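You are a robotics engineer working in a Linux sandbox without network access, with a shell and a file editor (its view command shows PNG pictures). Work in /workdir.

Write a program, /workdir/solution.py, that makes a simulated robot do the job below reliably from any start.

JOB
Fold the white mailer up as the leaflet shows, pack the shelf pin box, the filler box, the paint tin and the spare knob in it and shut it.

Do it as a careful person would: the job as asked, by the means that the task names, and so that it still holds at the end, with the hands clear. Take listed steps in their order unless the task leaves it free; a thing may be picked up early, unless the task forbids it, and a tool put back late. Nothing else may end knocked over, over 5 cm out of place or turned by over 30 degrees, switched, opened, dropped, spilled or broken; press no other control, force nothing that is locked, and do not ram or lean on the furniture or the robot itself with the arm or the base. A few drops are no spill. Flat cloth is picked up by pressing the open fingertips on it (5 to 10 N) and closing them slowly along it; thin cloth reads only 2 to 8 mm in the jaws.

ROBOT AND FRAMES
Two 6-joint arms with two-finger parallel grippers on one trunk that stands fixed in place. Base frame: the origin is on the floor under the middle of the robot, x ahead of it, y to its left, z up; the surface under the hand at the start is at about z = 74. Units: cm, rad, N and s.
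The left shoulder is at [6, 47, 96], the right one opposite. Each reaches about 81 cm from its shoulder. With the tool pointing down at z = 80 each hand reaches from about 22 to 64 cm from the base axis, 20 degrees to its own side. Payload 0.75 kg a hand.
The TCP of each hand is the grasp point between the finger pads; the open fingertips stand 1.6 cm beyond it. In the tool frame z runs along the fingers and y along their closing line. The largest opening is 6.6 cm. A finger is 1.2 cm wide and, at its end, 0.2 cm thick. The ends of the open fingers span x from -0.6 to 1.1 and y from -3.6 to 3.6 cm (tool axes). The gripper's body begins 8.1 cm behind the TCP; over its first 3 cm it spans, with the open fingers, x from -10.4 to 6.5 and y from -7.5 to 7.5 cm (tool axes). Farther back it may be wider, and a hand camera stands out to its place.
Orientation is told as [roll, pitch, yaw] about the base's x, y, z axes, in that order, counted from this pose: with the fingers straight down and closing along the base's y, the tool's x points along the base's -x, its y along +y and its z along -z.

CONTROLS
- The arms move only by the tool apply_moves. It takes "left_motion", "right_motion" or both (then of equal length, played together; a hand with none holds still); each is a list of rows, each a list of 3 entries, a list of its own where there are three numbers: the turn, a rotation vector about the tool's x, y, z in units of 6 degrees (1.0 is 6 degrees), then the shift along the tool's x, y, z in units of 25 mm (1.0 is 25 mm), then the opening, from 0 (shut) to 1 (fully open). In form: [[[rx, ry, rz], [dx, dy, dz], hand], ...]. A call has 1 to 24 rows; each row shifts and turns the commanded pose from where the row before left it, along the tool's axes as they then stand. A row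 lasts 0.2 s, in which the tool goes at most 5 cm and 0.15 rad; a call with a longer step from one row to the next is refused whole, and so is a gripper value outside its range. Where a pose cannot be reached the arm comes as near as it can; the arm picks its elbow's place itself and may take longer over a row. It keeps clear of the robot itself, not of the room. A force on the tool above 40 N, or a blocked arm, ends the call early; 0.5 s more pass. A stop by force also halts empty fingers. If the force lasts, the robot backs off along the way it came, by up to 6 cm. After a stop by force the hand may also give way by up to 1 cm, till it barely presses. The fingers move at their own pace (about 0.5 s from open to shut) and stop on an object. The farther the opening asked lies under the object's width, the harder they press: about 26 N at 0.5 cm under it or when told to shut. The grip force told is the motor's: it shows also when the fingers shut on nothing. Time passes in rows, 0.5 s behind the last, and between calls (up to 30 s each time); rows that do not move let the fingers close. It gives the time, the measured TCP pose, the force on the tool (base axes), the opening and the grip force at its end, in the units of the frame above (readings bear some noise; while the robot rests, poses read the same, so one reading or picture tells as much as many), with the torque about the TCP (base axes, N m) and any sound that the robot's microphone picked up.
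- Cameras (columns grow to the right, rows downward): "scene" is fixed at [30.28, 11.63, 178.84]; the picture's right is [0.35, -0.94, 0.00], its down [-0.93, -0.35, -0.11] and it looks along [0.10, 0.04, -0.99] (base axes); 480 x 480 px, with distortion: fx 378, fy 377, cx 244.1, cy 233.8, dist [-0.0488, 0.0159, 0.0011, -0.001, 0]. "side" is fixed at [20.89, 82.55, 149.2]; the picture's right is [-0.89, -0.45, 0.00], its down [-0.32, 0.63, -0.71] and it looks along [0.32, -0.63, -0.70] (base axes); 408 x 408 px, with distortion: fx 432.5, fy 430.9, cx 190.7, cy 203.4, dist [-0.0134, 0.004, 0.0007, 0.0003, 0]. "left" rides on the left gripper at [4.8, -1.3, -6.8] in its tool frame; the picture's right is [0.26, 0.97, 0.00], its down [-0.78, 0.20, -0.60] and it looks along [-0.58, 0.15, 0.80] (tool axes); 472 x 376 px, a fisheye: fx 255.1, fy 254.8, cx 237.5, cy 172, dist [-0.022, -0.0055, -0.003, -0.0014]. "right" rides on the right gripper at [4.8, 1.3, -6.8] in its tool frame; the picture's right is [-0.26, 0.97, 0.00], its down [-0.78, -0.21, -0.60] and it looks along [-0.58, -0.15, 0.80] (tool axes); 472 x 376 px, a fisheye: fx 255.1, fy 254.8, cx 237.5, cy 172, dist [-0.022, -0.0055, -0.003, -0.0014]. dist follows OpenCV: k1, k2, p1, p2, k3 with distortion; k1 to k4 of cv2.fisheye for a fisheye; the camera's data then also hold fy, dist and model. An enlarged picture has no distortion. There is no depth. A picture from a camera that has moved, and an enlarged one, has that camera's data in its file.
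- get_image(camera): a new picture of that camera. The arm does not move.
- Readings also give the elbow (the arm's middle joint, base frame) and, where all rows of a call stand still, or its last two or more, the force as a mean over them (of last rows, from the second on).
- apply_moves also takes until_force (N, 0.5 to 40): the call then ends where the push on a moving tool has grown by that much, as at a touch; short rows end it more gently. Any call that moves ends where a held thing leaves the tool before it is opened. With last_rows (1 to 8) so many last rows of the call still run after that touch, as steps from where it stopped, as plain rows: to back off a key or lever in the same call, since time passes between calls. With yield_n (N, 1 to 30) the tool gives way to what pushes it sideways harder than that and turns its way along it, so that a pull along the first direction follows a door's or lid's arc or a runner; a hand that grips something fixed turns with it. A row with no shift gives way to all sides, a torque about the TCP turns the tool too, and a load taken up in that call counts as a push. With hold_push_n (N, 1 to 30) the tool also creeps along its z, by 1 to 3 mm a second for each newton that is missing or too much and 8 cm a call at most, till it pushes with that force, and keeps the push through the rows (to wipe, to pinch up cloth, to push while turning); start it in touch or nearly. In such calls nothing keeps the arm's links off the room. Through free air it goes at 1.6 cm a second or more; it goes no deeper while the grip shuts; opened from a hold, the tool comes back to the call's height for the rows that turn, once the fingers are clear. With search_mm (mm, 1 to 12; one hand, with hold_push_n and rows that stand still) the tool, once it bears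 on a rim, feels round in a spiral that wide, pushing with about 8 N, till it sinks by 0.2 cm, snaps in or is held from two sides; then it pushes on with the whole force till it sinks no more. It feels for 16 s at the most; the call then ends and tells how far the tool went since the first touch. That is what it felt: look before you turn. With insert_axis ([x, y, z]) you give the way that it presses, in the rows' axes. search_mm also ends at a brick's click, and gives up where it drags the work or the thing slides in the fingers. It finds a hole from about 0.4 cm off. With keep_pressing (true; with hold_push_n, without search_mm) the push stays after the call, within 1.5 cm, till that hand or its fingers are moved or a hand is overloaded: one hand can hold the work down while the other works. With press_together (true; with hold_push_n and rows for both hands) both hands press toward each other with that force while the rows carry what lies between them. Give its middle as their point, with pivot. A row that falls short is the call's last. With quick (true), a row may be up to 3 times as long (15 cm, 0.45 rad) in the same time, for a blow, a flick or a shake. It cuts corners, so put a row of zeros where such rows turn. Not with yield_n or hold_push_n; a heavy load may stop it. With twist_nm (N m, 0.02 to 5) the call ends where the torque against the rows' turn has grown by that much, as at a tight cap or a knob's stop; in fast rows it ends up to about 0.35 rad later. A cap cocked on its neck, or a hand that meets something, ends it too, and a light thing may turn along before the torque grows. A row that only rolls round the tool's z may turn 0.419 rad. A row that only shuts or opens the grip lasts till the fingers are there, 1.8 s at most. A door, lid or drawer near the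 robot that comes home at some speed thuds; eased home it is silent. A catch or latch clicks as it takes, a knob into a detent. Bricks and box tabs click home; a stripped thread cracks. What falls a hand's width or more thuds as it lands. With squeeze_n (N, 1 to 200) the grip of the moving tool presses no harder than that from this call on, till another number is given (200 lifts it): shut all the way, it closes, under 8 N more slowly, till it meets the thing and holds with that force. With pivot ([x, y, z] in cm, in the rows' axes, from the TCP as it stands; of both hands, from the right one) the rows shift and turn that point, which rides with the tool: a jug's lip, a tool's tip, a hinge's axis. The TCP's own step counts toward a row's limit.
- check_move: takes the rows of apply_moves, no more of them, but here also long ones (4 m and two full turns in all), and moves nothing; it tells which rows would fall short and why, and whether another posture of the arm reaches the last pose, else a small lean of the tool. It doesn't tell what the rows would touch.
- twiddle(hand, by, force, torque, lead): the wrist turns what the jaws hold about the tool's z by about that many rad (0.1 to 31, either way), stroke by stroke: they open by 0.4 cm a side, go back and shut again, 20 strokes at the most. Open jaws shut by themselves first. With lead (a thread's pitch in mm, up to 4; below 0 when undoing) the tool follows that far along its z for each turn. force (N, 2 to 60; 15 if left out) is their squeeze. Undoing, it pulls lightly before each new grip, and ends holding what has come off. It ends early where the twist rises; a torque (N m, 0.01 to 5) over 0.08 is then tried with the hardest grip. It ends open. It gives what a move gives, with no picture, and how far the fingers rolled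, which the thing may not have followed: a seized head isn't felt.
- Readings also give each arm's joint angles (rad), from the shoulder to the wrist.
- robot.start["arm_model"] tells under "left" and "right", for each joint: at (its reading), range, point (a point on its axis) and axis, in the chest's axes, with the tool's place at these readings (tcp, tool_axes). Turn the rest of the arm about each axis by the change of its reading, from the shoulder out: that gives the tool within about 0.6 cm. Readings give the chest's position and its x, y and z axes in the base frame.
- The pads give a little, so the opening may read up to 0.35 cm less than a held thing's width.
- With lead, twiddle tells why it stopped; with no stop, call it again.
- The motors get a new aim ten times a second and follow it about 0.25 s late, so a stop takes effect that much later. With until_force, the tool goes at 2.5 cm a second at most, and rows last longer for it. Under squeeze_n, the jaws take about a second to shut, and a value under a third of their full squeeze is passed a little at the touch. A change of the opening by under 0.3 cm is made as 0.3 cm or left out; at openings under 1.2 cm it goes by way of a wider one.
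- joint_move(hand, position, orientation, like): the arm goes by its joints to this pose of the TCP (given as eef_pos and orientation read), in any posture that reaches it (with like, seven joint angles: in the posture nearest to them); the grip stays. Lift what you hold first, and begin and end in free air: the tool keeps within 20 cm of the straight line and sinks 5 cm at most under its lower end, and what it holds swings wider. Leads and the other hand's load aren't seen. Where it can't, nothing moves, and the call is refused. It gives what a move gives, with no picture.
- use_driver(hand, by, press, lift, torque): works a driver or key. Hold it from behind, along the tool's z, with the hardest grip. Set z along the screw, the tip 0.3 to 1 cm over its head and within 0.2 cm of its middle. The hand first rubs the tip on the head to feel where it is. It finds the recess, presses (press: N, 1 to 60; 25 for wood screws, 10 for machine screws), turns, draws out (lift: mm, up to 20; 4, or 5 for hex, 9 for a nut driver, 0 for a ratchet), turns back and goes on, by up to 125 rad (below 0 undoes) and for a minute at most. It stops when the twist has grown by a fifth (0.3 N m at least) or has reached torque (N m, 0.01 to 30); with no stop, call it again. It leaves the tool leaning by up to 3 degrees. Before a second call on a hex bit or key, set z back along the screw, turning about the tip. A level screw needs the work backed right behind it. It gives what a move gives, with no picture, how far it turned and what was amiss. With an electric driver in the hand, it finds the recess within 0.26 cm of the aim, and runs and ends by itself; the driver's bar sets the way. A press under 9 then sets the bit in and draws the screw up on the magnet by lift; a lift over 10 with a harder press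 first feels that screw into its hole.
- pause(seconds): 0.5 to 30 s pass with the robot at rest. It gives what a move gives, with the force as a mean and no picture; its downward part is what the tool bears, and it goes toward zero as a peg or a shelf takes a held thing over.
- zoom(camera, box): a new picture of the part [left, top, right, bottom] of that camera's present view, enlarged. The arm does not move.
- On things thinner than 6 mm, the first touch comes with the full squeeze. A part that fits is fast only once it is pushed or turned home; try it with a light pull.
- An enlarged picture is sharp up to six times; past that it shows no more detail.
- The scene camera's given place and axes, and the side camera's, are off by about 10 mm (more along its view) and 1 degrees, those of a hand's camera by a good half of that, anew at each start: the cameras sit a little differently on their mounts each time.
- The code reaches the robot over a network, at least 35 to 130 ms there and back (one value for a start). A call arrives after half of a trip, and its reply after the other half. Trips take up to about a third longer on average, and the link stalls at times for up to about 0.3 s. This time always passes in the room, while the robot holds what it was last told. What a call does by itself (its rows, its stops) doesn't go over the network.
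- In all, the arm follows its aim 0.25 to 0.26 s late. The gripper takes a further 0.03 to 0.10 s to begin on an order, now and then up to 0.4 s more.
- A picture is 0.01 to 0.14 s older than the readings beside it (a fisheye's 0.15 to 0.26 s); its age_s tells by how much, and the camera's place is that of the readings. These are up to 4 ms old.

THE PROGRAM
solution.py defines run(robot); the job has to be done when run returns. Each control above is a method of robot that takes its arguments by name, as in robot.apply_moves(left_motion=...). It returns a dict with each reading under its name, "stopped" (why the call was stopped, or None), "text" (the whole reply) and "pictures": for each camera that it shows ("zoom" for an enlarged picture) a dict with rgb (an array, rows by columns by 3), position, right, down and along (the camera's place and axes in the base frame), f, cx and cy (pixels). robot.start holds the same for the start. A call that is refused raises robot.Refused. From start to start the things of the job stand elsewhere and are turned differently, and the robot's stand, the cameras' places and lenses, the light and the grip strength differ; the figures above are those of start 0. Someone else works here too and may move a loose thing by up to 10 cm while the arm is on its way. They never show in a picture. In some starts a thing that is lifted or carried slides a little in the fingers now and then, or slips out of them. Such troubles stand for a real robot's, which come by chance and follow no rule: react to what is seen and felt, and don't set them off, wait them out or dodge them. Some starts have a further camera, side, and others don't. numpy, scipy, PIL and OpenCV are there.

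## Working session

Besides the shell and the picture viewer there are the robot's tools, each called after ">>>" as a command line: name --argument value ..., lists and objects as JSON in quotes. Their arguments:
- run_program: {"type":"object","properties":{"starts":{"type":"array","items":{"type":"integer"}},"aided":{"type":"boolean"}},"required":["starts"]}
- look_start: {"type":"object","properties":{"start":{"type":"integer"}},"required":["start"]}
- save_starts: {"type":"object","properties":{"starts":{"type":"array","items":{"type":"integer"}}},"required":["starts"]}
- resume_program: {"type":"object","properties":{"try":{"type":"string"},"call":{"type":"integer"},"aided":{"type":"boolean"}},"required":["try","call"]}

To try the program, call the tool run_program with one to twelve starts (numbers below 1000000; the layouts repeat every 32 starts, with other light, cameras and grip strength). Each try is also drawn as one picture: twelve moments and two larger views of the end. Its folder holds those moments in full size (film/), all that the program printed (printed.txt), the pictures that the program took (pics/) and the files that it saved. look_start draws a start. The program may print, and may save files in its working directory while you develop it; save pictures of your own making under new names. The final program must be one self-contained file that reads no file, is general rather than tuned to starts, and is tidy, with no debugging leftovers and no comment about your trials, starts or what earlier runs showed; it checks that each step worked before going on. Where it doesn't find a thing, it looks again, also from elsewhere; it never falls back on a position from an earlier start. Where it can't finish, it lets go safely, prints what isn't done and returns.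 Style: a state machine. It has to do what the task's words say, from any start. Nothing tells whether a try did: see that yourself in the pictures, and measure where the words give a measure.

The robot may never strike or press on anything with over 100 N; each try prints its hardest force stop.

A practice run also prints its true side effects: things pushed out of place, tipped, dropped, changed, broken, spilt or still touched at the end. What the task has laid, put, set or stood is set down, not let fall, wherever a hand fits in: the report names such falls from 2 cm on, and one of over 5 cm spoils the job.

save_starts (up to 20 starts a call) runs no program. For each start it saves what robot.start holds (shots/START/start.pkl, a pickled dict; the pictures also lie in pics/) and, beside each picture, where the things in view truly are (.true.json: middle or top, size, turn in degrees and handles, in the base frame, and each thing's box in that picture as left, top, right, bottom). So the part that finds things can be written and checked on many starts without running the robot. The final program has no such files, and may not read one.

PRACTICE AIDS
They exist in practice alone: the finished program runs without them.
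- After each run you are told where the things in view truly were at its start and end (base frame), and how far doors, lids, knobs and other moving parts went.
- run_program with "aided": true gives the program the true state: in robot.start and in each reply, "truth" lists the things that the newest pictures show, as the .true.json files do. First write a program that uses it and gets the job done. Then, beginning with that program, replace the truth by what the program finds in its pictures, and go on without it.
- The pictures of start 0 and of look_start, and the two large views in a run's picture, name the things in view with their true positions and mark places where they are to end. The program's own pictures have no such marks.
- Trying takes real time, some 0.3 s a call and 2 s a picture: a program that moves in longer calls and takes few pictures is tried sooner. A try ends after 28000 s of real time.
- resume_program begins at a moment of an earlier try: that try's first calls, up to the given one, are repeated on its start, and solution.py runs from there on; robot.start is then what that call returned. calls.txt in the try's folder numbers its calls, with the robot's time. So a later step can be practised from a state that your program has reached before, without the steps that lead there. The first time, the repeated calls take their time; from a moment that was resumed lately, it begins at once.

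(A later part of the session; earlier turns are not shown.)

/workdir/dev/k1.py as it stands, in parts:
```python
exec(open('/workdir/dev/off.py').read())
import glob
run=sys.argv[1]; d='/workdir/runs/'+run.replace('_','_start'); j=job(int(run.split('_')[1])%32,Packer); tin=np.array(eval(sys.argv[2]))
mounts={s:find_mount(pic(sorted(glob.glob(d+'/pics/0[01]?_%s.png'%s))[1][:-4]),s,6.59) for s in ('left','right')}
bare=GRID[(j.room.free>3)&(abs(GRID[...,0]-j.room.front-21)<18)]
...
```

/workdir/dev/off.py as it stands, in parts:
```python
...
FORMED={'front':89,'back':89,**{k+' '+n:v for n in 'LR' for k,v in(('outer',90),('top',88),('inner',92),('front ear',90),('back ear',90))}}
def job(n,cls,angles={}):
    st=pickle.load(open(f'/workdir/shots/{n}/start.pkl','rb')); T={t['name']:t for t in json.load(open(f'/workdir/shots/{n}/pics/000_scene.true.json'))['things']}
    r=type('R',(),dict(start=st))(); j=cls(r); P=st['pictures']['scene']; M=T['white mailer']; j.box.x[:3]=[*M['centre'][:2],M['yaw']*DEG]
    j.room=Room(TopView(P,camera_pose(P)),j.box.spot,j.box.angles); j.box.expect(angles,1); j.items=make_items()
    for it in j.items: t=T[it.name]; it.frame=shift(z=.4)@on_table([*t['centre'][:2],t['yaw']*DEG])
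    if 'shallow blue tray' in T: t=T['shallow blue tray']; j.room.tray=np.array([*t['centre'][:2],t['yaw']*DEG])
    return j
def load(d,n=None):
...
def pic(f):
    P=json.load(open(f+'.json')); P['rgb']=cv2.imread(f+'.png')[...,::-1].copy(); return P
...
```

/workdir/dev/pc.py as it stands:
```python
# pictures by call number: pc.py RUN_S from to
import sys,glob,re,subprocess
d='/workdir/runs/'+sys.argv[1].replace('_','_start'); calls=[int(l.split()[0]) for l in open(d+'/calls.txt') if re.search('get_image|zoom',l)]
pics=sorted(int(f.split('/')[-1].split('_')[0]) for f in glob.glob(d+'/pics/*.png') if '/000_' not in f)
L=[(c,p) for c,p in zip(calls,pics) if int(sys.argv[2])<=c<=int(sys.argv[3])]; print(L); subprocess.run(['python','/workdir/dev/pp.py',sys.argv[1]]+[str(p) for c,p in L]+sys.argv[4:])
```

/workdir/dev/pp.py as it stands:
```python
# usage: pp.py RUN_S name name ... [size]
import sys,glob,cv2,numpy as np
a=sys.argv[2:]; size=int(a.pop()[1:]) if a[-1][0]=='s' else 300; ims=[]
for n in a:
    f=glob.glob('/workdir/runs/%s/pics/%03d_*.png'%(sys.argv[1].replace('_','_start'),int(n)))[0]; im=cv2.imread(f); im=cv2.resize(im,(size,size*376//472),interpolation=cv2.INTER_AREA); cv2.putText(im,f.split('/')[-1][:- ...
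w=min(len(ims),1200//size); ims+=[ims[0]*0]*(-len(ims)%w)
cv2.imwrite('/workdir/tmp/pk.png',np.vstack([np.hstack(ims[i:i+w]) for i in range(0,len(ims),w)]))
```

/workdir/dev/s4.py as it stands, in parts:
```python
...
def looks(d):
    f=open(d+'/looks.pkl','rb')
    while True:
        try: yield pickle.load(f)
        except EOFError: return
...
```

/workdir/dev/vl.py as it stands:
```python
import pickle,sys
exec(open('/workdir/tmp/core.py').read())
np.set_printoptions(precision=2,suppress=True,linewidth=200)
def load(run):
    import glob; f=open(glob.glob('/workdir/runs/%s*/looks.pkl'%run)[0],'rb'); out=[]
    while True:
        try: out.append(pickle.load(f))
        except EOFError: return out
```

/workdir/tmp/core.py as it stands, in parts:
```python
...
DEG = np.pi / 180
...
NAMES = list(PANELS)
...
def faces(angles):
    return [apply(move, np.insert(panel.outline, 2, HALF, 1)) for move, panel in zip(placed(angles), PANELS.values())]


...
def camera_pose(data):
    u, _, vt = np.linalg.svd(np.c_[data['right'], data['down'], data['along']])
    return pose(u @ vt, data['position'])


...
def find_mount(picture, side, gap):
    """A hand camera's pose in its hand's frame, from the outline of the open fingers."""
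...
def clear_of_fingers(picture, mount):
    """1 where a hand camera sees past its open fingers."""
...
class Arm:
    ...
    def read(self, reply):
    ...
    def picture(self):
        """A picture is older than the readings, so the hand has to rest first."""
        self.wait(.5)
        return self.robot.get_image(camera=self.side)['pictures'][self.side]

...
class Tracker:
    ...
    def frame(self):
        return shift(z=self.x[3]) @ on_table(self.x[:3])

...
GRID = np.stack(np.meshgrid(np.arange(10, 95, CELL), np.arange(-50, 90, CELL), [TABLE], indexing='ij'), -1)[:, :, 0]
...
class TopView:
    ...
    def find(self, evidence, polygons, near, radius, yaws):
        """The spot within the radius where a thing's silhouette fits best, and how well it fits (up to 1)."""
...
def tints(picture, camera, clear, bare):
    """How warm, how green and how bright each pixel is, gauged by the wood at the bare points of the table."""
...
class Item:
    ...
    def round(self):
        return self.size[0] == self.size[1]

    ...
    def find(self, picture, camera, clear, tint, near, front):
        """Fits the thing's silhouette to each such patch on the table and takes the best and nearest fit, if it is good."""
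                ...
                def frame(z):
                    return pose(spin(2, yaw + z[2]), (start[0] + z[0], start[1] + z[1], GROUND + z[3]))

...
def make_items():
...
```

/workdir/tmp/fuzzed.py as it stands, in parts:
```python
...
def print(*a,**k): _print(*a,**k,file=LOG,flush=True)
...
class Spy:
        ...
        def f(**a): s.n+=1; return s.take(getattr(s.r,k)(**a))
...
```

View /workdir/tmp/a.png

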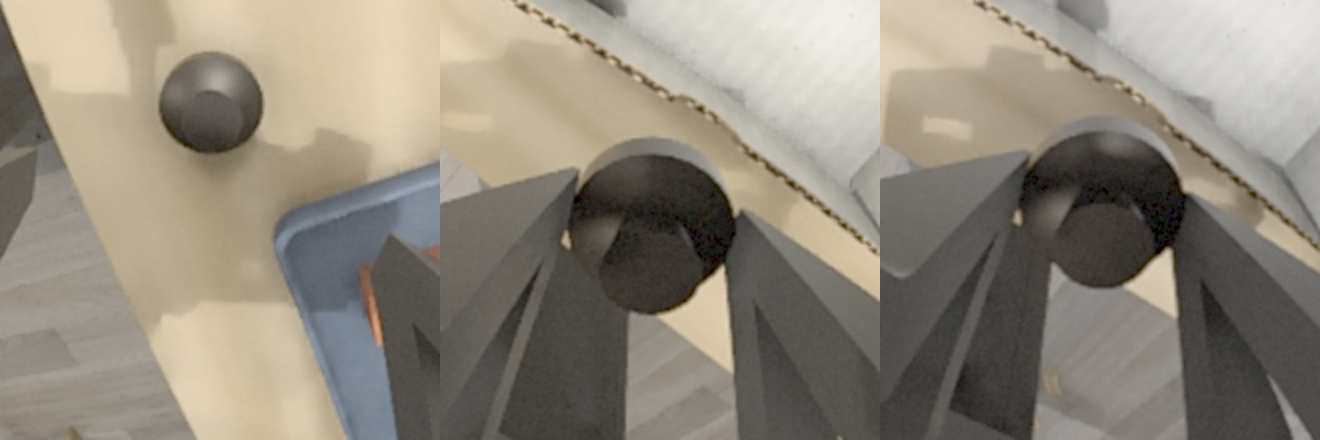

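```bash
cd /workdir && grep -h -A1 "taken" runs/067_start43/log.txt | cut -c1-260 | head -20; python - <<'E'
import cv2,numpy as np,json,re,glob
ims=[]
for r in '066_39 074_1005 074_71 078_74 078_75 078_79 089_84'.split():
    d='runs/'+r.replace('_','_start'); L=[l.split() for l in open(d+'/calls.txt')]
    calls=[int(l[0]) for l in L if l[3]=='get_image']; pics=sorted((f for f in glob.glob(d+'/pics/*.png') if '/000_' not in f),key=lambda f:int(f.split('/')[-1].split('_')[0]))
    for i,l in enumerate(L[1:-1],1):
        if l[3]=='pause' and L[i+1][3]!='get_image' and 1.3<float(l[1])-float(L[i-1][1])<1.9:
            k=max(k for k,c in enumerate(calls) if c<int(l[0])); print(r,l,calls[k],[ (m[3][:3],round(float(m[1])-float(p[1]),1)) for p,m in zip(L[i-7:i],L[i-6:i+1])],pics[k][-13:]); ims.append(cv2.resize(cv2.imread(pics[k]),(236,188)))
row=np.hstack(ims)
b=[cv2.resize((255*(cv2.imread('runs/088_start94/pics/%s_left.png'%n)[60:160,250:350]/255.)**.5).astype(np.uint8),(400,400),interpolation=cv2.INTER_CUBIC) for n in (465,472)]
b=np.hstack(b+[np.zeros((400,row.shape[1]-800,3),np.uint8)])
cv2.imwrite('tmp/a.png',np.vstack([row,b]))
E
```

```text
  taken@444 gap 3.36 Fz 4 TRUE [41.7, 9.9, 74.1] -88 
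  put@451 gap 4.14 Fz 2 TRUE [41.7, 9.9, 74.1] -88 
--
  taken@461 gap 3.39 Fz 3 TRUE [41.7, 9.9, 74.1] -88 
  look468l  0.66/72 est [41.5  9.6] -88  TRUE [41.7, 9.9, 74.1] -88 
--
  taken@483 gap 2.88 Fz 2 TRUE [41.7, 9.9, 74.1] -88 
  put@493 gap 3.69 Fz 3 TRUE [41.7, 9.9, 74.1] -88 
--
  taken@503 gap 2.88 Fz 4 TRUE [41.9, 9.9, 74.1] -88 
  look508l  0.70/88 est [41.7  9.7] -88  TRUE [41.9, 9.9, 74.1] -88 
--
  taken@524 gap 2.31 Fz 2 TRUE [41.9, 9.9, 74.1] -88 
  put@530 gap 3.12 Fz 3 TRUE [41.9, 9.9, 74.1] -88 
--
  taken@541 gap 2.37 Fz 4 TRUE [41.9, 9.9, 74.1] -88 
  look546l  0.58/94 est [41.9  9.6] -89  TRUE [41.9, 9.9, 74.1] -88 
--
  taken@561 gap 3.51 Fz 3 TRUE [41.9, 9.9, 74.1] -88 
  put@567 gap 4.32 Fz 2 TRUE [41.9, 9.9, 74.1] -88 
066_39 ['452', '859.4', 's', 'pause'] 446 [('get', 0.0), ('app', 1.9), ('app', 0.9), ('app', 1.2), ('app', 3.8), ('app', 1.5), ('pau', 1.5)] /495_left.png
074_1005 ['470', '930.0', 's', 'pause'] 464 [('get', 0.1), ('app', 1.6), ('app', 1.2), ('app', 1.1), ('app', 3.4), ('app', 2.2), ('pau', 1.7)] /517_left.png
074_71 ['468', '895.5', 's', 'pause'] 463 [('pau', 1.1), ('get', 0.1), ('app', 1.7), ('app', 1.2), ('app', 3.9), ('app', 2.7), ('pau', 1.6)] 515_right.png
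078_74 ['478', '932.8', 's', 'pause'] 472 [('get', 0.1), ('app', 2.2), ('app', 1.0), ('app', 1.2), ('app', 3.6), ('app', 2.1), ('pau', 1.6)] 524_right.png
078_75 ['438', '832.9', 's', 'pause'] 432 [('get', 0.0), ('app', 1.6), ('app', 1.2), ('app', 3.6), ('app', 1.4), ('app', 5.0), ('pau', 1.6)] 483_right.png
089_84 ['466', '885.9', 's', 'pause'] 464 [('app', 1.3), ('app', 0.8), ('app', 1.6), ('pau', 1.1), ('get', 0.0), ('app', 2.8), ('pau', 1.5)] /516_left.png
```

View /workdir/tmp/a.png

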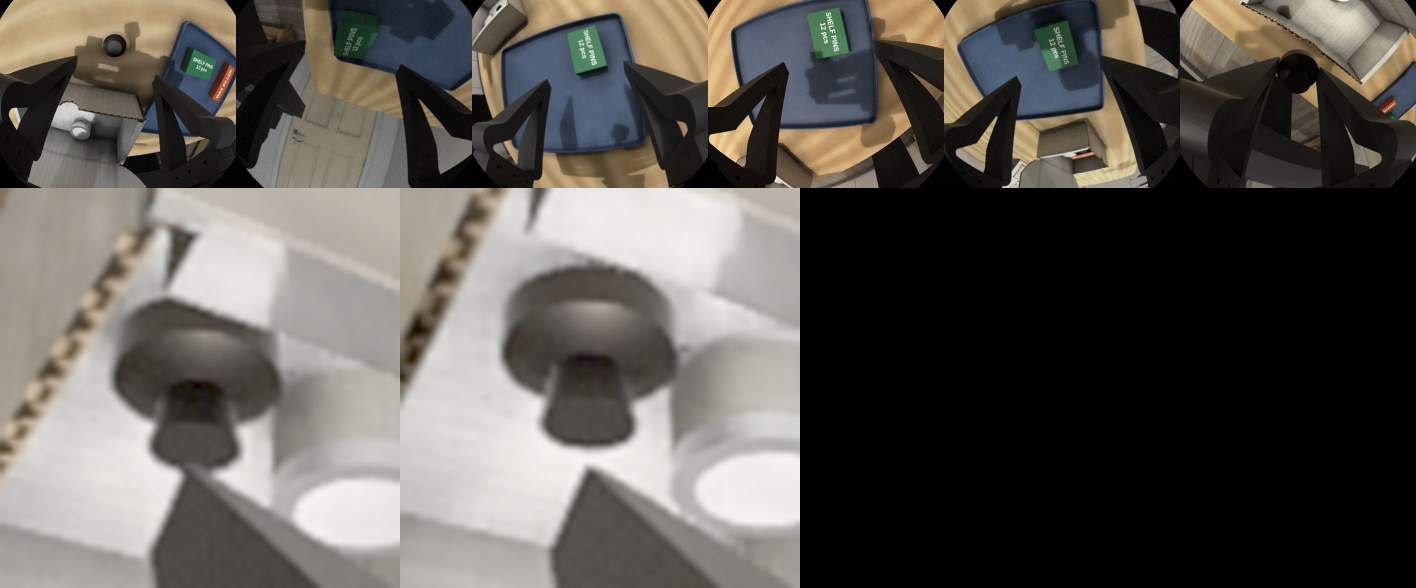

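```bash
cd /workdir && cat > dev/tr.py <<'E'
# list call sequences around resyncs (joint_move) that follow a short jaws call
import sys
for r in sys.argv[1:]:
    d='/workdir/runs/'+r.replace('_','_start'); L=[l.split() for l in open(d+'/calls.txt')]
    print(r,[ (int(l[0]),int(float(l[1]))) for l in L if l[3]=='joint_move'])
E
python dev/tr.py 089_106 089_107 089_109 088_100 089_84 089_104; python dev/pc.py 089_106 455 530 s240
```

```text
089_106 [(1, 0), (5, 4), (305, 592), (308, 599), (355, 680), (357, 686), (465, 878), (529, 989), (673, 1273)]
089_107 [(1, 0), (5, 4), (64, 90), (208, 358), (219, 371), (371, 668), (374, 675), (485, 881), (565, 1020), (616, 1119), (666, 1211), (695, 1266), (710, 1294)]
089_109 [(1, 0), (5, 4), (361, 719), (364, 723), (457, 916), (460, 919), (517, 1024)]
088_100 [(1, 0), (5, 3), (98, 165), (111, 185), (296, 575), (299, 582), (348, 666), (350, 672), (399, 754), (552, 1051)]
089_84 [(1, 0), (5, 4), (326, 625), (329, 628), (381, 728), (384, 735), (468, 887), (486, 918), (676, 1291)]
089_104 [(1, 0), (5, 4), (82, 123), (107, 180), (409, 773), (412, 776), (702, 1325)]
[(459, 510), (469, 520), (473, 524), (477, 528), (486, 538), (495, 547), (510, 563), (519, 572), (527, 580)]
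```

View /workdir/tmp/pk.png

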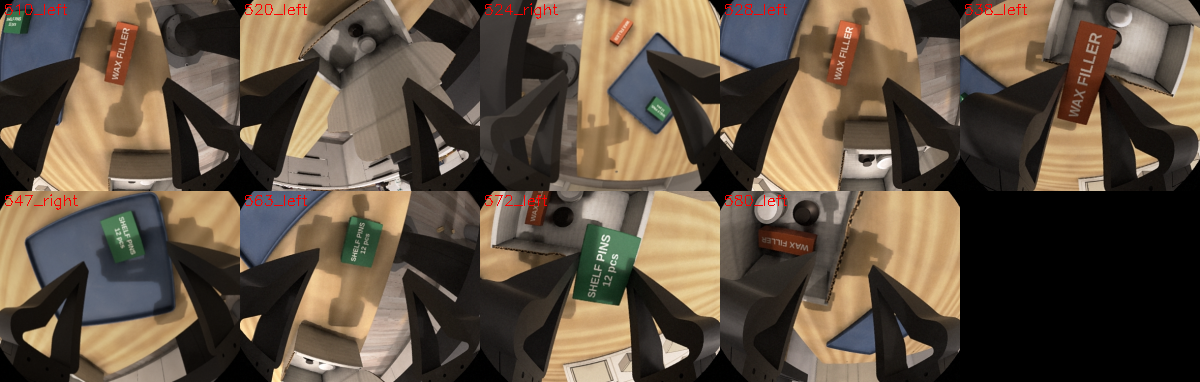

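```bash
cd /workdir && cat > dev/k2.py <<'E'
exec(open('/workdir/dev/off.py').read())
import glob,re
for a in sys.argv[1:]:
    run,c0=a.split(':'); c0=int(c0); d='/workdir/runs/'+run.replace('_','_start'); j=job(int(run.split('_')[1])%32,Packer)
    mounts={s:find_mount(pic(sorted(glob.glob(d+'/pics/0[01]?_%s.png'%s))[1][:-4]),s,6.59) for s in ('left','right')}
    bare=GRID[(j.room.free>3)&(abs(GRID[...,0]-j.room.front-21)<18)]
    calls=[int(l.split()[0]) for l in open(d+'/calls.txt') if 'get_image' in l]; pics=sorted((f for f in glob.glob(d+'/pics/*.png') if '/000_' not in f),key=lambda f:int(f.split('/')[-1].split('_')[0]))
    for c,f in zip(calls,pics):
        if c0-25<c<c0+18:
            s=f.split('_')[-1][:-4]; P=pic(f[:-4]); view=P,camera_pose(P),clear_of_fingers(P,mounts[s]); tint=tints(*view,bare); it=make_items()[2]
            if it.find(*view,tint,np.array(P['position']),j.room.front): print(run,c,s,it.frame[:3,3],round(np.arctan2(it.frame[1,0],it.frame[0,0])/DEG%180),it.size,round(it.error,2))
E
python dev/k2.py 089_106:465 089_107:485 089_109:517 088_100:399
```

```text
089_106 446 right [45.61 -8.53 74.23] 50 (7.2, 2.4, 1.8) 0.12
089_106 459 left [37.91 -2.91 74.3 ] 63 (7.2, 2.4, 1.8) 0.06
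089_106 473 right [42.14  5.14 74.26] 59 (7.2, 2.4, 1.8) 0.19
089_106 477 left [42.29  3.92 74.32] 64 (7.2, 2.4, 1.8) 0.05
089_107 480 left [37.34 -7.35 74.17] 162 (7.2, 2.4, 1.8) 0.17
089_107 494 right [41.48 -8.2  74.31] 167 (7.2, 2.4, 1.8) 0.15
089_107 498 right [41.03 -7.2  74.53] 167 (7.2, 2.4, 1.8) 0.16
089_109 508 right [ 39.79 -10.41  74.28] 7 (7.2, 2.4, 1.8) 0.15
089_109 512 right [ 40.42 -11.82  74.21] 7 (7.2, 2.4, 1.8) 0.1
089_109 526 right [33.32 -8.52 74.32] 9 (7.2, 2.4, 1.8) 0.15
089_109 529 right [33.65 -9.63 74.22] 7 (7.2, 2.4, 1.8) 0.1
088_100 377 right [ 47.92 -20.72  73.92] 8 (7.2, 2.4, 1.8) 0.33
088_100 394 right [ 49.48 -20.76  74.  ] 2 (7.2, 2.4, 1.8) 0.22
088_100 411 right [ 43.43 -17.45  74.24] 1 (7.2, 2.4, 1.8) 0.13
088_100 415 right [ 42.95 -18.25  74.05] 0 (7.2, 2.4, 1.8) 0.19
```

```bash
cd /workdir && cat > dev/cs.py <<'E'
import sys
for a in sys.argv[1:]:
    r,lo,hi=a.split(':'); L=[l.split() for l in open('/workdir/runs/'+r.replace('_','_start')+'/calls.txt')]
    print(r,' '.join('%s%s:%.1f'%(l[0],l[3][0],float(l[1])-float(p[1])) for p,l in zip(L,L[1:]) if int(lo)<=int(l[0])<=int(hi)))
E
python dev/cs.py 089_84:285:335 089_104:370:420 089_109:320:368 089_109:420:465 089_107:50:70; python dev/pc.py 089_84 290 340 s240; cp tmp/pk.png tmp/a.png;  python dev/pc.py 089_104 375 425 s240
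```

```text
089_84 285a:1.9 286a:2.9 287a:1.8 288a:2.6 289a:1.2 290p:1.0 291g:0.1 292a:3.2 293p:1.1 294g:0.0 295a:4.5 296p:1.1 297g:0.0 298a:1.3 299a:1.7 300a:0.8 301a:1.4 302p:1.0 303g:0.0 304a:2.2 305p:1.1 306g:0.0 307a:2.1 308p:1.0 309g:0.1 310a:2.6 311a:5.3 312a:3.4 313a:5.4 314a:1.6 315a:1.0 316a:1.5 317a:2.1 318a:2.8 319a:0.9 320a:0.8 321a:1.8 322a:1.3 323a:1.8 324a:0.8 325a:1.2 326j:0.8 327a:1.4 328a:1.0 329j:0.8 330a:5.5 331a:0.9 332a:5.0 333p:1.0 334g:0.1 335a:5.6
089_104 370a:2.9 371a:2.2 372a:5.4 373a:2.4 374a:1.6 375a:1.3 376p:1.0 377g:0.1 378a:3.6 379p:1.1 380g:0.0 381a:4.3 382p:1.1 383g:0.1 384a:1.4 385a:1.4 386a:0.8 387a:1.4 388a:0.9 389a:1.0 390a:1.0 391a:1.0 392a:1.0 393a:1.0 394a:1.0 395p:1.0 396g:0.1 397a:2.3 398a:5.4 399a:4.2 400a:5.4 401a:1.8 402a:2.2 403a:2.0 404a:1.8 405a:1.3 406a:1.8 407a:0.9 408a:1.2 409j:0.9 410a:1.3 411a:1.0 412j:0.9 413a:4.0 414a:4.0 415p:1.1 416g:0.1 417a:4.5 418a:3.7 419p:1.0 420g:0.1
089_109 320g:0.1 321a:7.4 322a:2.8 323a:0.8 324p:1.1 325g:0.2 326a:1.9 327a:2.0 328a:1.5 329a:1.4 330a:1.2 331p:1.1 332g:0.2 333a:3.8 334p:1.1 335g:0.1 336a:4.4 337p:1.1 338g:0.4 339a:1.2 340a:1.9 341a:0.8 342a:1.5 343p:1.1 344g:0.1 345a:2.3 346p:1.1 347g:0.1 348a:1.9 349p:1.2 350g:0.1 351a:1.8 352a:1.0 353a:1.1 354p:1.1 355g:0.1 356a:2.6 357a:5.5 358a:3.6 359a:5.3 360a:1.2 361j:0.9 362a:1.4 363a:1.2 364j:0.9 365a:5.9 366a:2.2 367p:1.1 368g:0.1
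089_109 420a:3.0 421a:2.3 422a:1.2 423p:1.1 424g:0.1 425a:3.3 426p:1.1 427g:0.2 428a:4.3 429p:1.1 430g:0.1 431a:1.7 432a:1.9 433a:0.8 434a:1.4 435a:1.1 436a:1.0 437a:1.0 438p:1.1 439g:0.2 440a:2.7 441a:5.5 442a:4.0 443a:5.5 444a:2.5 445a:2.2 446a:2.0 447a:2.1 448a:1.4 449a:1.9 450a:1.2 451a:2.1 452a:2.0 453a:1.5 454a:1.8 455a:0.9 456a:1.2 457j:0.9 458a:1.4 459a:1.1 460j:0.8 461a:1.1 462a:5.4 463a:1.3 464a:2.7 465p:1.1
089_107 50g:0.1 51a:1.1 52a:1.6 53a:0.8 54p:1.2 55g:0.1 56a:1.1 57a:1.6 58a:0.8 59p:1.1 60g:0.1 61a:6.7 62a:1.8 63a:1.3 64j:0.8 65a:1.4 66a:1.5 67p:1.1 68g:0.1 69a:2.1 70p:1.1
[(291, 335), (294, 338), (297, 341), (303, 347), (306, 350), (309, 353), (334, 380), (337, 383)]
[(377, 425), (380, 428), (383, 431), (396, 444), (416, 466), (420, 470), (424, 474)]
```

View /workdir/tmp/a.png

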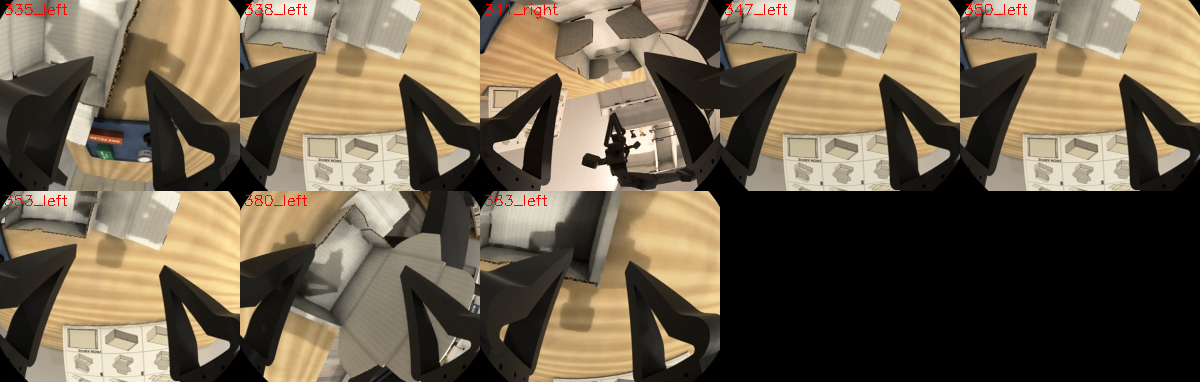

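View /workdir/tmp/pk.png

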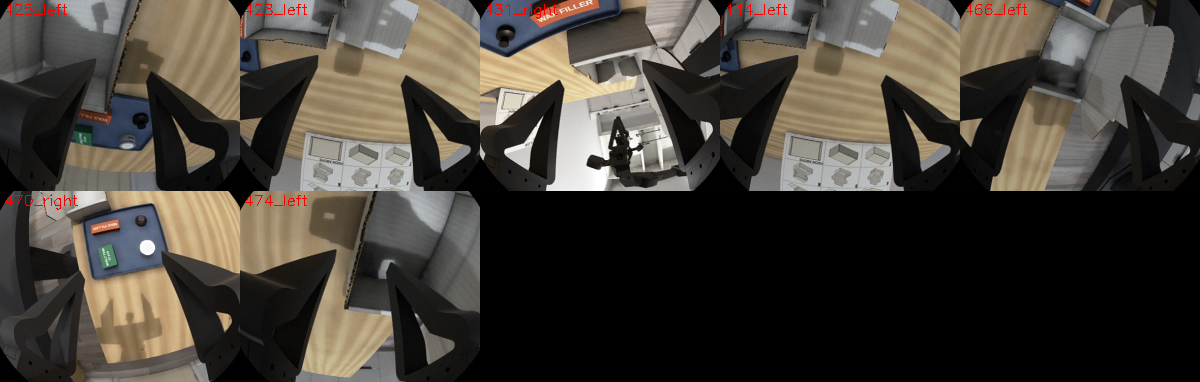

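```bash
cd /workdir && sed -n 1,75p dev/hook.py | cut -c1-240; cat dev/e6.py; tail -4 runs/067_start43/log.txt | cut -c1-300; cat dev/r.sh dev/b.sh
```

```text
# ======== dev hook
import pickle, os
np.set_printoptions(precision=2,suppress=True,linewidth=200)
TN={'front':'front wall','back':'back wall','lid':'lid','tuck':'tuck flap'}
for s_,w_ in(('L','left'),('R','right')):
    TN.update({'front ear '+s_:w_+' front ear','back ear '+s_:w_+' back ear','wing '+s_:w_+' lid wing','outer '+s_:w_+' outer wall','top '+s_:w_+' wall top','inner '+s_:w_+' inner wall'})
SN={k:''.join(w[0] for w in k.split()) if ' ' in k else k[0].upper() for k in TN}
_print=print; LOG=open('log.txt','w')
BASE_=globals().get('BASE',0)
def print(*a,**k): _print(*a,**k,file=LOG,flush=True)
OPT=dict(truth=False,looks=False,snap=True,say=True)
class Spy:
    def __init__(s,r):
        s.r=r; s.start=r.start; s.Refused=r.Refused; s.truth={}; s.fresh=set(); s.t=0; s.n=0; s.fake=getattr(r,'fake',0) is True; s.take(r.start)
        if 'left_eef_pos' not in s.start: s.start=s.pause(seconds=.5)
    def take(s,r):
        s.t=r.get('time',s.t)
        if 'right_torque' in r: s.last=r
        if r.get('truth'): s.fresh={t['name'] for t in r['truth']}
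        for t in r.get('truth',[]): s.truth[t['name']]=t
        for w in r.get('text','').splitlines() if 'left_torque' in r and not s.fake else ():
            if w.strip() and not re.match(r'time:|left_|right_|chest|heard|.*joints allow|stops so far|.*\.png',w): print('  TEXT',s.n,w[:260])
        if OPT.get('calls') and 'left_torque' in r: print('  call',s.n,r['time'],r['left_joint angles'],r['left_wrist_force'])
        for w in re.findall(r'(?im)^.*(?:sound|click|heard|thud).*$',r.get('text','')): print('  SOUND',s.n,w[:150])
        return r
    def __getattr__(s,k):
        def f(**a): s.n+=1; return s.take(getattr(s.r,k)(**a))
        return f
    def angles(s): return {k:s.truth['white mailer '+v]['now'] for k,v in TN.items() if 'white mailer '+v in s.truth}
    def spot(s): t=s.truth['white mailer']; return np.array([*t['centre'][:2],t['yaw']*DEG])
    def say(s):
        if 'white mailer' not in s.truth: return ''
        t=s.truth['white mailer']
        return 'TRUE %s %.0f%s '%(t['centre'],t['yaw'],' tilt %d'%t['tilt'] if t['tilt'] else '')+' '.join('%s=%.0f%s'%(SN[k],v,'' if 'white mailer '+TN[k] in s.fresh else '?') for k,v in s.angles().items() if abs(v)>1.5 and not(JOB and k i
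IMS=[]
def keep(im,tag=''):
    im=cv2.resize(np.ascontiguousarray(im[...,::-1]),(300,int(300*im.shape[0]/im.shape[1])),interpolation=cv2.INTER_AREA); im=np.vstack([im,np.zeros((300-im.shape[0],300,3),np.uint8)])
    cv2.putText(im,'%d %s'%(len(IMS),tag),(3,14),0,.5,(0,0,255),1); IMS.append(im); k=(len(IMS)-1)//16; L=IMS[16*k:]
    cv2.imwrite('m%s.png'%(k or ''),np.vstack([np.hstack((L+[L[0]*0]*3)[i:i+4]) for i in range(0,len(L),4)]))
def drawn(P,f):
    im=P['rgb'].copy()
    for u,g in zip(f['pixels'],f['good']) if f else (): cv2.circle(im,tuple(int(v+.5) for v in u),1,(0,200,0) if g>.2 else (255,0,0),-1)
    return im
_fit,_look=Tracker.search,Tracker.look
def fit_(s,arm,P):
    s.was=s.frame; f=_fit(s,arm,P); s.last=(P,f); a=f['fitter'] if f else EdgeFit(P,*s.prior(arm,s.hand(arm))); s.args=dict(picture=P,camera=a.camera,pivot=a.pivot,angles=dict(a.angles),spread=a.spread); return f
DUMP=open('looks.pkl','wb')
FZ=np.random.default_rng(int(os.environ['FUZZ'])) if os.environ.get('FUZZ') else None
def fuzz(s,r):
    j=JOB[0]; s.x[:3]+=np.minimum(s.slide,[1,1,.1])*.6*FZ.normal(size=3); r.r.pried=FZ.uniform(20,30)
    for k,v in s.angles.items():
        if s.doubt[k]>8 and v!=12 and k not in s.locked and not(k=='lid' and v>80): s.angles[k]=v+FZ.normal()*2-6*(k in('front','back') and v==41)
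    if FZ.random()<.012 and not j.holding and r.n>20 and traceback.extract_stack()[-3].name=='look':
        for _ in range(50):
            a=FZ.uniform(0,7); t=s.spot+np.r_[np.array([np.cos(a),np.sin(a)])*FZ.uniform(4,10),FZ.normal()*.2]
            if j.room.margin(s.angles,on_table(t))>-1: s.x[:3]=t; print('MOVED',t/[1,1,DEG]); LIMIT['troubles']+=1; raise Unseen('moved')
def look_(s,arm,*a):
    r=arm.robot
    if r.fake and FZ: fuzz(s,r)
    if r.fake: s.slide=np.zeros(3); s.outcomes=[]; s.doubt=dict.fromkeys(s.doubt,1); s.angles={k:(r.r.pried if v==12 else v) for k,v in s.angles.items()}; return True
    ok=_look(s,arm,*a); P,f=s.last
    T={k:v for k,v in r.angles().items() if 'white mailer '+TN[k] in r.fresh}
    if OPT['looks'] or not ok or any(abs(s.angles[k]-v)>8 and s.doubt[k]<3 and k not in s.locked for k,v in T.items()): keep(drawn(P,f),'look %d'%r.n)
    if OPT['say'] or not ok: print('  look%d%s %s %.2f/%d est %s %.0f'%(r.n,arm.side[0],'' if ok else 'FAIL',f['share'] if f else 0,f['good'].sum() if f else 0,s.x[:2].round(1),wrap(s.x[2])/DEG),' '.join('%s=%.0f~%.0f'%(SN[k],v,s.doubt[k]) 
    rec=dict(s.args,truth=T,n=r.n,side=arm.side,frame=s.was,spot=r.spot() if 'white mailer' in r.fresh else None)
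    pickle.dump(rec,DUMP); DUMP.flush(); save()
    return ok
Tracker.search,Tracker.look=fit_,look_
def rt(j,tag,side='right'):
    r=j.robot; a=j.arms[side]; a.read({**r.last,'text':''}); T=j.box.hand(a)
    print('  ',tag,side[0],'at',T[:3,3].round(2),'tilt %.1f'%(T[2,1]/DEG),'cmd',(wrap(a.q-inverse(side,a.command,a.wrist))/DEG).round(1),'F',a.force.round(),'M',j.box.frame[:3,:3].T@r.last[side+'_torque'])
def note(s,tag,cam='side',half=60,arm=None,at=(0,0,3),snap=True):
    r=s.robot; arm=arm or s.left
def run(robot):
    j=begin(robot,Job)
    try: j.run()
    except SystemExit: pass
    j.note('end'); print('END t=%.0f cpu=%.0f wall=%.0f'%(j.robot.t,time.process_time(),time.time()-T0))
  look740l  0.76/115 est [45.3 14.3] 140 T=99~6 TRUE [44.9, 14.4, 74.2] 140 L=91 T=88 wL=94? wR=90
The mailer is folded, packed and shut.
  end@742 gap 6.60 Fz 3 TRUE [44.9, 14.4, 74.2] 140 L=91 T=88 wL=94? wR=90
END t=1248 cpu=66 wall=1656
# usage: r.sh EXP RUN n [lines] ; needs "BASE=" in that run's solution.py if it was itself resumed
cd /workdir; cat src/[1-8]*.py > tmp/core.py; python dev/state.py $2 $3 > tmp/st.py; cat tmp/core.py dev/hook.py tmp/st.py dev/$1.py > solution.py; python dev/fake.py 29 2>&1 | tail -8; tail -${4:-12} tmp/log.txt | cut -c1-200
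# usage: b.sh EXP START [lines]
cd /workdir; cat src/[1-8]*.py > tmp/core.py; cat tmp/core.py dev/hook.py dev/$1.py > solution.py; python dev/fake.py $2 2>&1 | tail -8; tail -${3:-12} tmp/log.txt
```

```bash
cd /workdir && python - <<'E'
import pickle,glob
for f in sorted(glob.glob('runs/06[3-7]_*/looks.pkl')+glob.glob('runs/077_*/looks.pkl')):
    F=open(f,'rb'); S={'top L':[],'top R':[]}
    while True:
        try: r=pickle.load(F)
        except Exception: break
        for k in S:
            v=r['truth'].get(k)
            if v and v>70 and (not S[k] or abs(S[k][-1][1]-v)>2.5): S[k].append((r['n'],round(v)))
    if any(abs(v-93)>3 for L in S.values() for n,v in L): print(f,S)
E
```

```text
runs/063_start0/looks.pkl {'top L': [(348, 81), (411, 87)], 'top R': []}
runs/065_start20/looks.pkl {'top L': [(401, 81)], 'top R': [(353, 80), (379, 95)]}
runs/067_start36/looks.pkl {'top L': [(384, 82), (563, 94)], 'top R': [(333, 80), (358, 95)]}
runs/067_start42/looks.pkl {'top L': [(343, 80), (370, 95)], 'top R': [(395, 81)]}
runs/067_start43/looks.pkl {'top L': [(433, 80), (663, 95)], 'top R': [(384, 80), (411, 95)]}
runs/067_start44/looks.pkl {'top L': [(391, 80), (562, 94)], 'top R': [(342, 82), (369, 95)]}
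runs/067_start45/looks.pkl {'top L': [(388, 80), (580, 95)], 'top R': [(336, 83), (366, 95)]}
runs/067_start46/looks.pkl {'top L': [(392, 82), (582, 95)], 'top R': [(337, 80), (363, 95), (566, 92)]}
runs/067_start47/looks.pkl {'top L': [(489, 80), (680, 95)], 'top R': [(438, 80), (467, 95)]}
runs/067_start48/looks.pkl {'top L': [(431, 81), (635, 94)], 'top R': [(331, 81), (359, 95)]}
runs/067_start49/looks.pkl {'top L': [(372, 80), (400, 95)], 'top R': [(422, 82)]}
runs/067_start50/looks.pkl {'top L': [(408, 80), (602, 94)], 'top R': [(357, 80), (386, 95)]}
runs/067_start53/looks.pkl {'top L': [(440, 80), (626, 91)], 'top R': [(337, 80), (365, 95)]}
runs/067_start63/looks.pkl {'top L': [(421, 82), (782, 95)], 'top R': [(370, 82), (397, 95)]}
```

```bash
cd /workdir && grep -n "class Stroke" -A42 src/50_plan.py; grep -n "FLANK =\|^TIP\|^HALF\|^TABLE\|^OPEN" src/*.py; cat src/[1-8]*.py > tmp/core.py; python - <<'E'
exec(open('/workdir/dev/off.py').read())
a={**dict.fromkeys(NAMES[1:],0.),**FORMED,'lid':91,'tuck':88,'wing L':92,'wing R':92}
for n,f in zip(NAMES,faces(a)):
    if n[-1]=='R' or n=='lid': print(n,f.min(0),f.max(0))
E
sed -n 75,140p dev/hook.py | cut -c1-220
```

```text
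9:class Stroke:
10-    """A hand's way in the mailer's frame: poses, jaw gaps, the mailer's folds at each, and what the fingers may touch."""
11-
12-    def __init__(self, poses, gaps, shapes, touch=(), **details):
13-        self.wrist = 1
14-        self.holds = None    # poses in which the right hand may hold the mailer meanwhile
15-        self.rest = {}       # the folds that the stroke should leave
16-        self.poses = np.array(poses)
17-        self.gaps = np.broadcast_to(gaps, len(poses))
18-        self.shapes = shapes if isinstance(shapes, list) else [shapes] * len(poses)
19-        self.touch = touch
20-        self.keys = np.unique(np.linspace(0, len(poses) - 1, 14).round().astype(int))
21-        self.__dict__.update(details)
22-
23-    def other_wrist(self):
24-        twin = copy.copy(self)
25-        twin.wrist = -self.wrist
26-        return twin
27-
28-    def clearance(self, side):
29-        """How far the hand keeps from the table and from the card that it is not meant to touch."""
30-        untouched = ~np.isin(CARD_OWNER, [INDEX[name] for name in self.touch])
31-        least = apply(self.poses, body_corners(side))[..., 2].min()
32-        for k in self.keys:
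33-            points = apply(inv(self.poses[k]), card(self.shapes[k]))
34-            least = min(least, body_distance(side, points).min() - HALF,
35-                        finger_distance(points[untouched], self.gaps[k]).min() - HALF + .5)
36-        return least
37-
38-
39-def stand_room(side, T):
40-    """How far hands at these poses keep from the robot's own stand."""
41-    corners = np.insert(np.vstack([body_corners(side), finger_corners(OPEN)]), 3, 1, 1)
42-    x, z = (corners @ T[..., axis, :].reshape(-1, 4).T for axis in (0, 2))
43-    return np.maximum(x - HAND_FRONT, z - 104).min(0).reshape(T.shape[:-2])
44-
45-
46-def reach_margin(side, poses, wrist):
47-    """How well an arm can follow poses (..., k, 4, 4) without a jump; positive if it can."""
48-    q = inverse(side, poses, wrist)
49-    margin = np.minimum(joint_room(q), stand_room(side, poses) / 20).min(-1)
50-    return np.where(abs(np.diff(q, axis=-2)).max((-1, -2), initial=0) < 1.2, margin, -1)
51-
src/10_kin.py:20:TABLE = 74.0
src/10_kin.py:118:TIP = np.array([.3, 0, 1.6])
src/10_kin.py:125:OPEN = 6.59
src/10_kin.py:126:FLANK = np.array([1.14, 0, -3.2])    # where the fingers' sides lie on an edge
src/20_model.py:5:HALF = .15
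lid [-7.75 -5.    5.95] [7.75 5.5  5.95]
front ear R [ 8.49 -5.39  0.52] [ 8.49 -0.37  5.79]
back ear R [8.49 0.37 0.52] [8.49 5.39 5.79]
wing R [ 7.58 -4.43  1.02] [7.75 5.13 5.88]
outer R [ 8.83 -5.55  0.15] [8.83 5.55 5.96]
top R [ 8.16 -5.15  5.96] [8.83 5.15 5.98]
inner R [ 8.16 -5.12  0.01] [8.16 5.12 5.98]
    r=s.robot; arm=arm or s.left
    if r.fake: return
    if OPT['snap'] and snap:
        P=r.start['pictures'].get(cam) if 'pictures' in r.start else None
        P=s.cams.get(cam) or s.cams['scene']; cam=cam if cam in s.cams else 'scene'
        u,v=np.clip(project(P,camera_pose(P),(arm.pose()[:3,3]*.6+apply(s.box.frame,[at])[0]*.4)[None])[0],half,P['rgb'].shape[0]-half)
        keep(r.zoom(camera=cam,box=[int(x) for x in(u-half,v-half,u+half,v+half)])['pictures']['zoom']['rgb'],tag)
    else: r.get_image(camera=arm.side)
    print('  %s@%d gap %.2f Fz %.0f'%(tag,r.n,arm.gap,arm.force[2]),r.say()); save()
Hands.note=note
_drag=Hands.drag
def drag_(s,handle,back,cell,start):
    print('drag by',handle.name,'to',SPOTS[cell]/[1,1,DEG]); _drag(s,handle,back,cell,start)
Hands.drag=drag_
_spot=Packer.spot_items; NP=[0]
def spot_(s,arm,items,near):
    r=s.robot
    if r.fake:
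        for it in items:
            if it.frame is None: t=r.truth[it.name]; it.frame=shift(z=.4)@on_table([*t['centre'][:2],t['yaw']*DEG])
        return items
    P=arm.picture(); arm.picture=lambda:P; out=_spot(s,arm,items,near); del arm.picture; im=P['rgb'].copy(); txt=''
    pickle.dump(dict(picture=P,camera=arm.pose()@arm.mount,mount=arm.mount,near=near,n=r.n,truth={k:r.truth[k] for k in r.fresh}),open('items.pkl','ab'))
    for it in items:
        t=r.truth.get(it.name)
        if it in out:
            cv2.polylines(im,[cv2.convexHull(project(P,arm.pose()@arm.mount,apply(it.frame,it.outline())).astype(np.int32))],True,(255,255,0),1)
            txt+=' | %s e%.2f %s%s'%(it.name.split()[-2],it.error,(it.frame[:3,3]-([*t['centre'][:2],t['foot_top_z'][0]] if t else 0)).round(1),' LYING'*(it.size!=it.sizes[0]))
        else: txt+=' | %s NONE'%it.name
    keep(im,'items %d'%r.n); print('  items%d%s'%(r.n,arm.side[0]),txt); save(); return out
Packer.spot_items=spot_
JOB=[]; SAVED=open('states.pkl','wb'); ROOMS=[]
def save():
    if not JOB or JOB[0].room is None: return
    j=JOB[0]; drop=lambda o,*k:{a:b for a,b in o.__dict__.items() if a not in k}
    if j.room is not None and not(ROOMS and ROOMS[-1] is j.room): ROOMS.append(j.room); pickle.dump(('room',j.room.__dict__),SAVED)
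    pickle.dump((j.robot.n,dict(j=drop(j,'robot','arms','left','right','box','room','cams','items','carried','upset'),items=[drop(i,'colours') for i in j.items],box=drop(j.box,'arms','last','args'),arms={k:drop(a,'robot'
        cams={k:{**c,'rgb':np.zeros(c['rgb'].shape[:2]+(0,))} for k,c in j.cams.items()},truth=j.robot.truth)),SAVED); SAVED.flush()
def begin(robot,cls):
    r=Spy(robot)
    if r.fake: Item.fits=Knob.fits=lambda s,g:True
    j=cls(r); j.cams={}; JOB.append(j)
    if 'STATE' in globals():
        import zlib,base64; room,S=pickle.loads(zlib.decompress(base64.b64decode(STATE)))
        j.__dict__.update(S['j']); j.box.__dict__.update(S['box']); j.cams=S['cams']; r.truth=S['truth']; j.room=Room.__new__(Room); j.room.__dict__.update(room); j.room.taken=j.room.free_above<=0
        for i,d in zip(j.items,S.get('items',[])): i.__dict__.update({k:v for k,v in d.items() if k!='slot'})
        for k,a in j.arms.items():
            a.__dict__.update(S['arms'][k]); a.sample=a.picture()
            if r.fake: r.r.p[k]=apply(a.command,[-TIP])[0]; r.r.R[k]=a.command[:3,:3]; r.r.st[k+'_joint angles']=list(np.insert(a.q,2,0))
        print('restored',r.say()); return j
    j.cams={c:p for c,p in r.start['pictures'].items() if c in('side','scene')}
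    return j
import time,traceback
_step=Job.step; LIMIT=dict(troubles=int(os.environ.get('TROUBLES',8)),stop=None)
def step_(s):
    print('STATE',s.state,'t=%.0f n=%d cpu=%.0f wall=%.0f'%(s.robot.t,s.robot.n,time.process_time(),time.time()-T0)); save()
    if s.state==LIMIT['stop']: raise SystemExit
    _step(s)
    if s.upset:
        print('   at',' < '.join('%s'%f.name for f in traceback.extract_tb(s.upset.__traceback__)[::-1][:7]),type(s.upset).__name__); s.note('trouble'); save(); LIMIT['troubles']-=1
        if LIMIT['troubles']<0: raise GiveUp('dev limit')
Job.step=step_; T0=time.time()
_reach=Hands.reach
def reach_(s,arm,stroke): print(' stroke',getattr(stroke,'name',''),{SN[k]:round(v) for k,v in stroke.rest.items()},'w%d m%.2f'%(stroke.wrist,s.margin(arm,stroke,s.box.frame))); _reach(s,arm,stroke)
Hands.reach=reach_
_survey=Hands.survey
```

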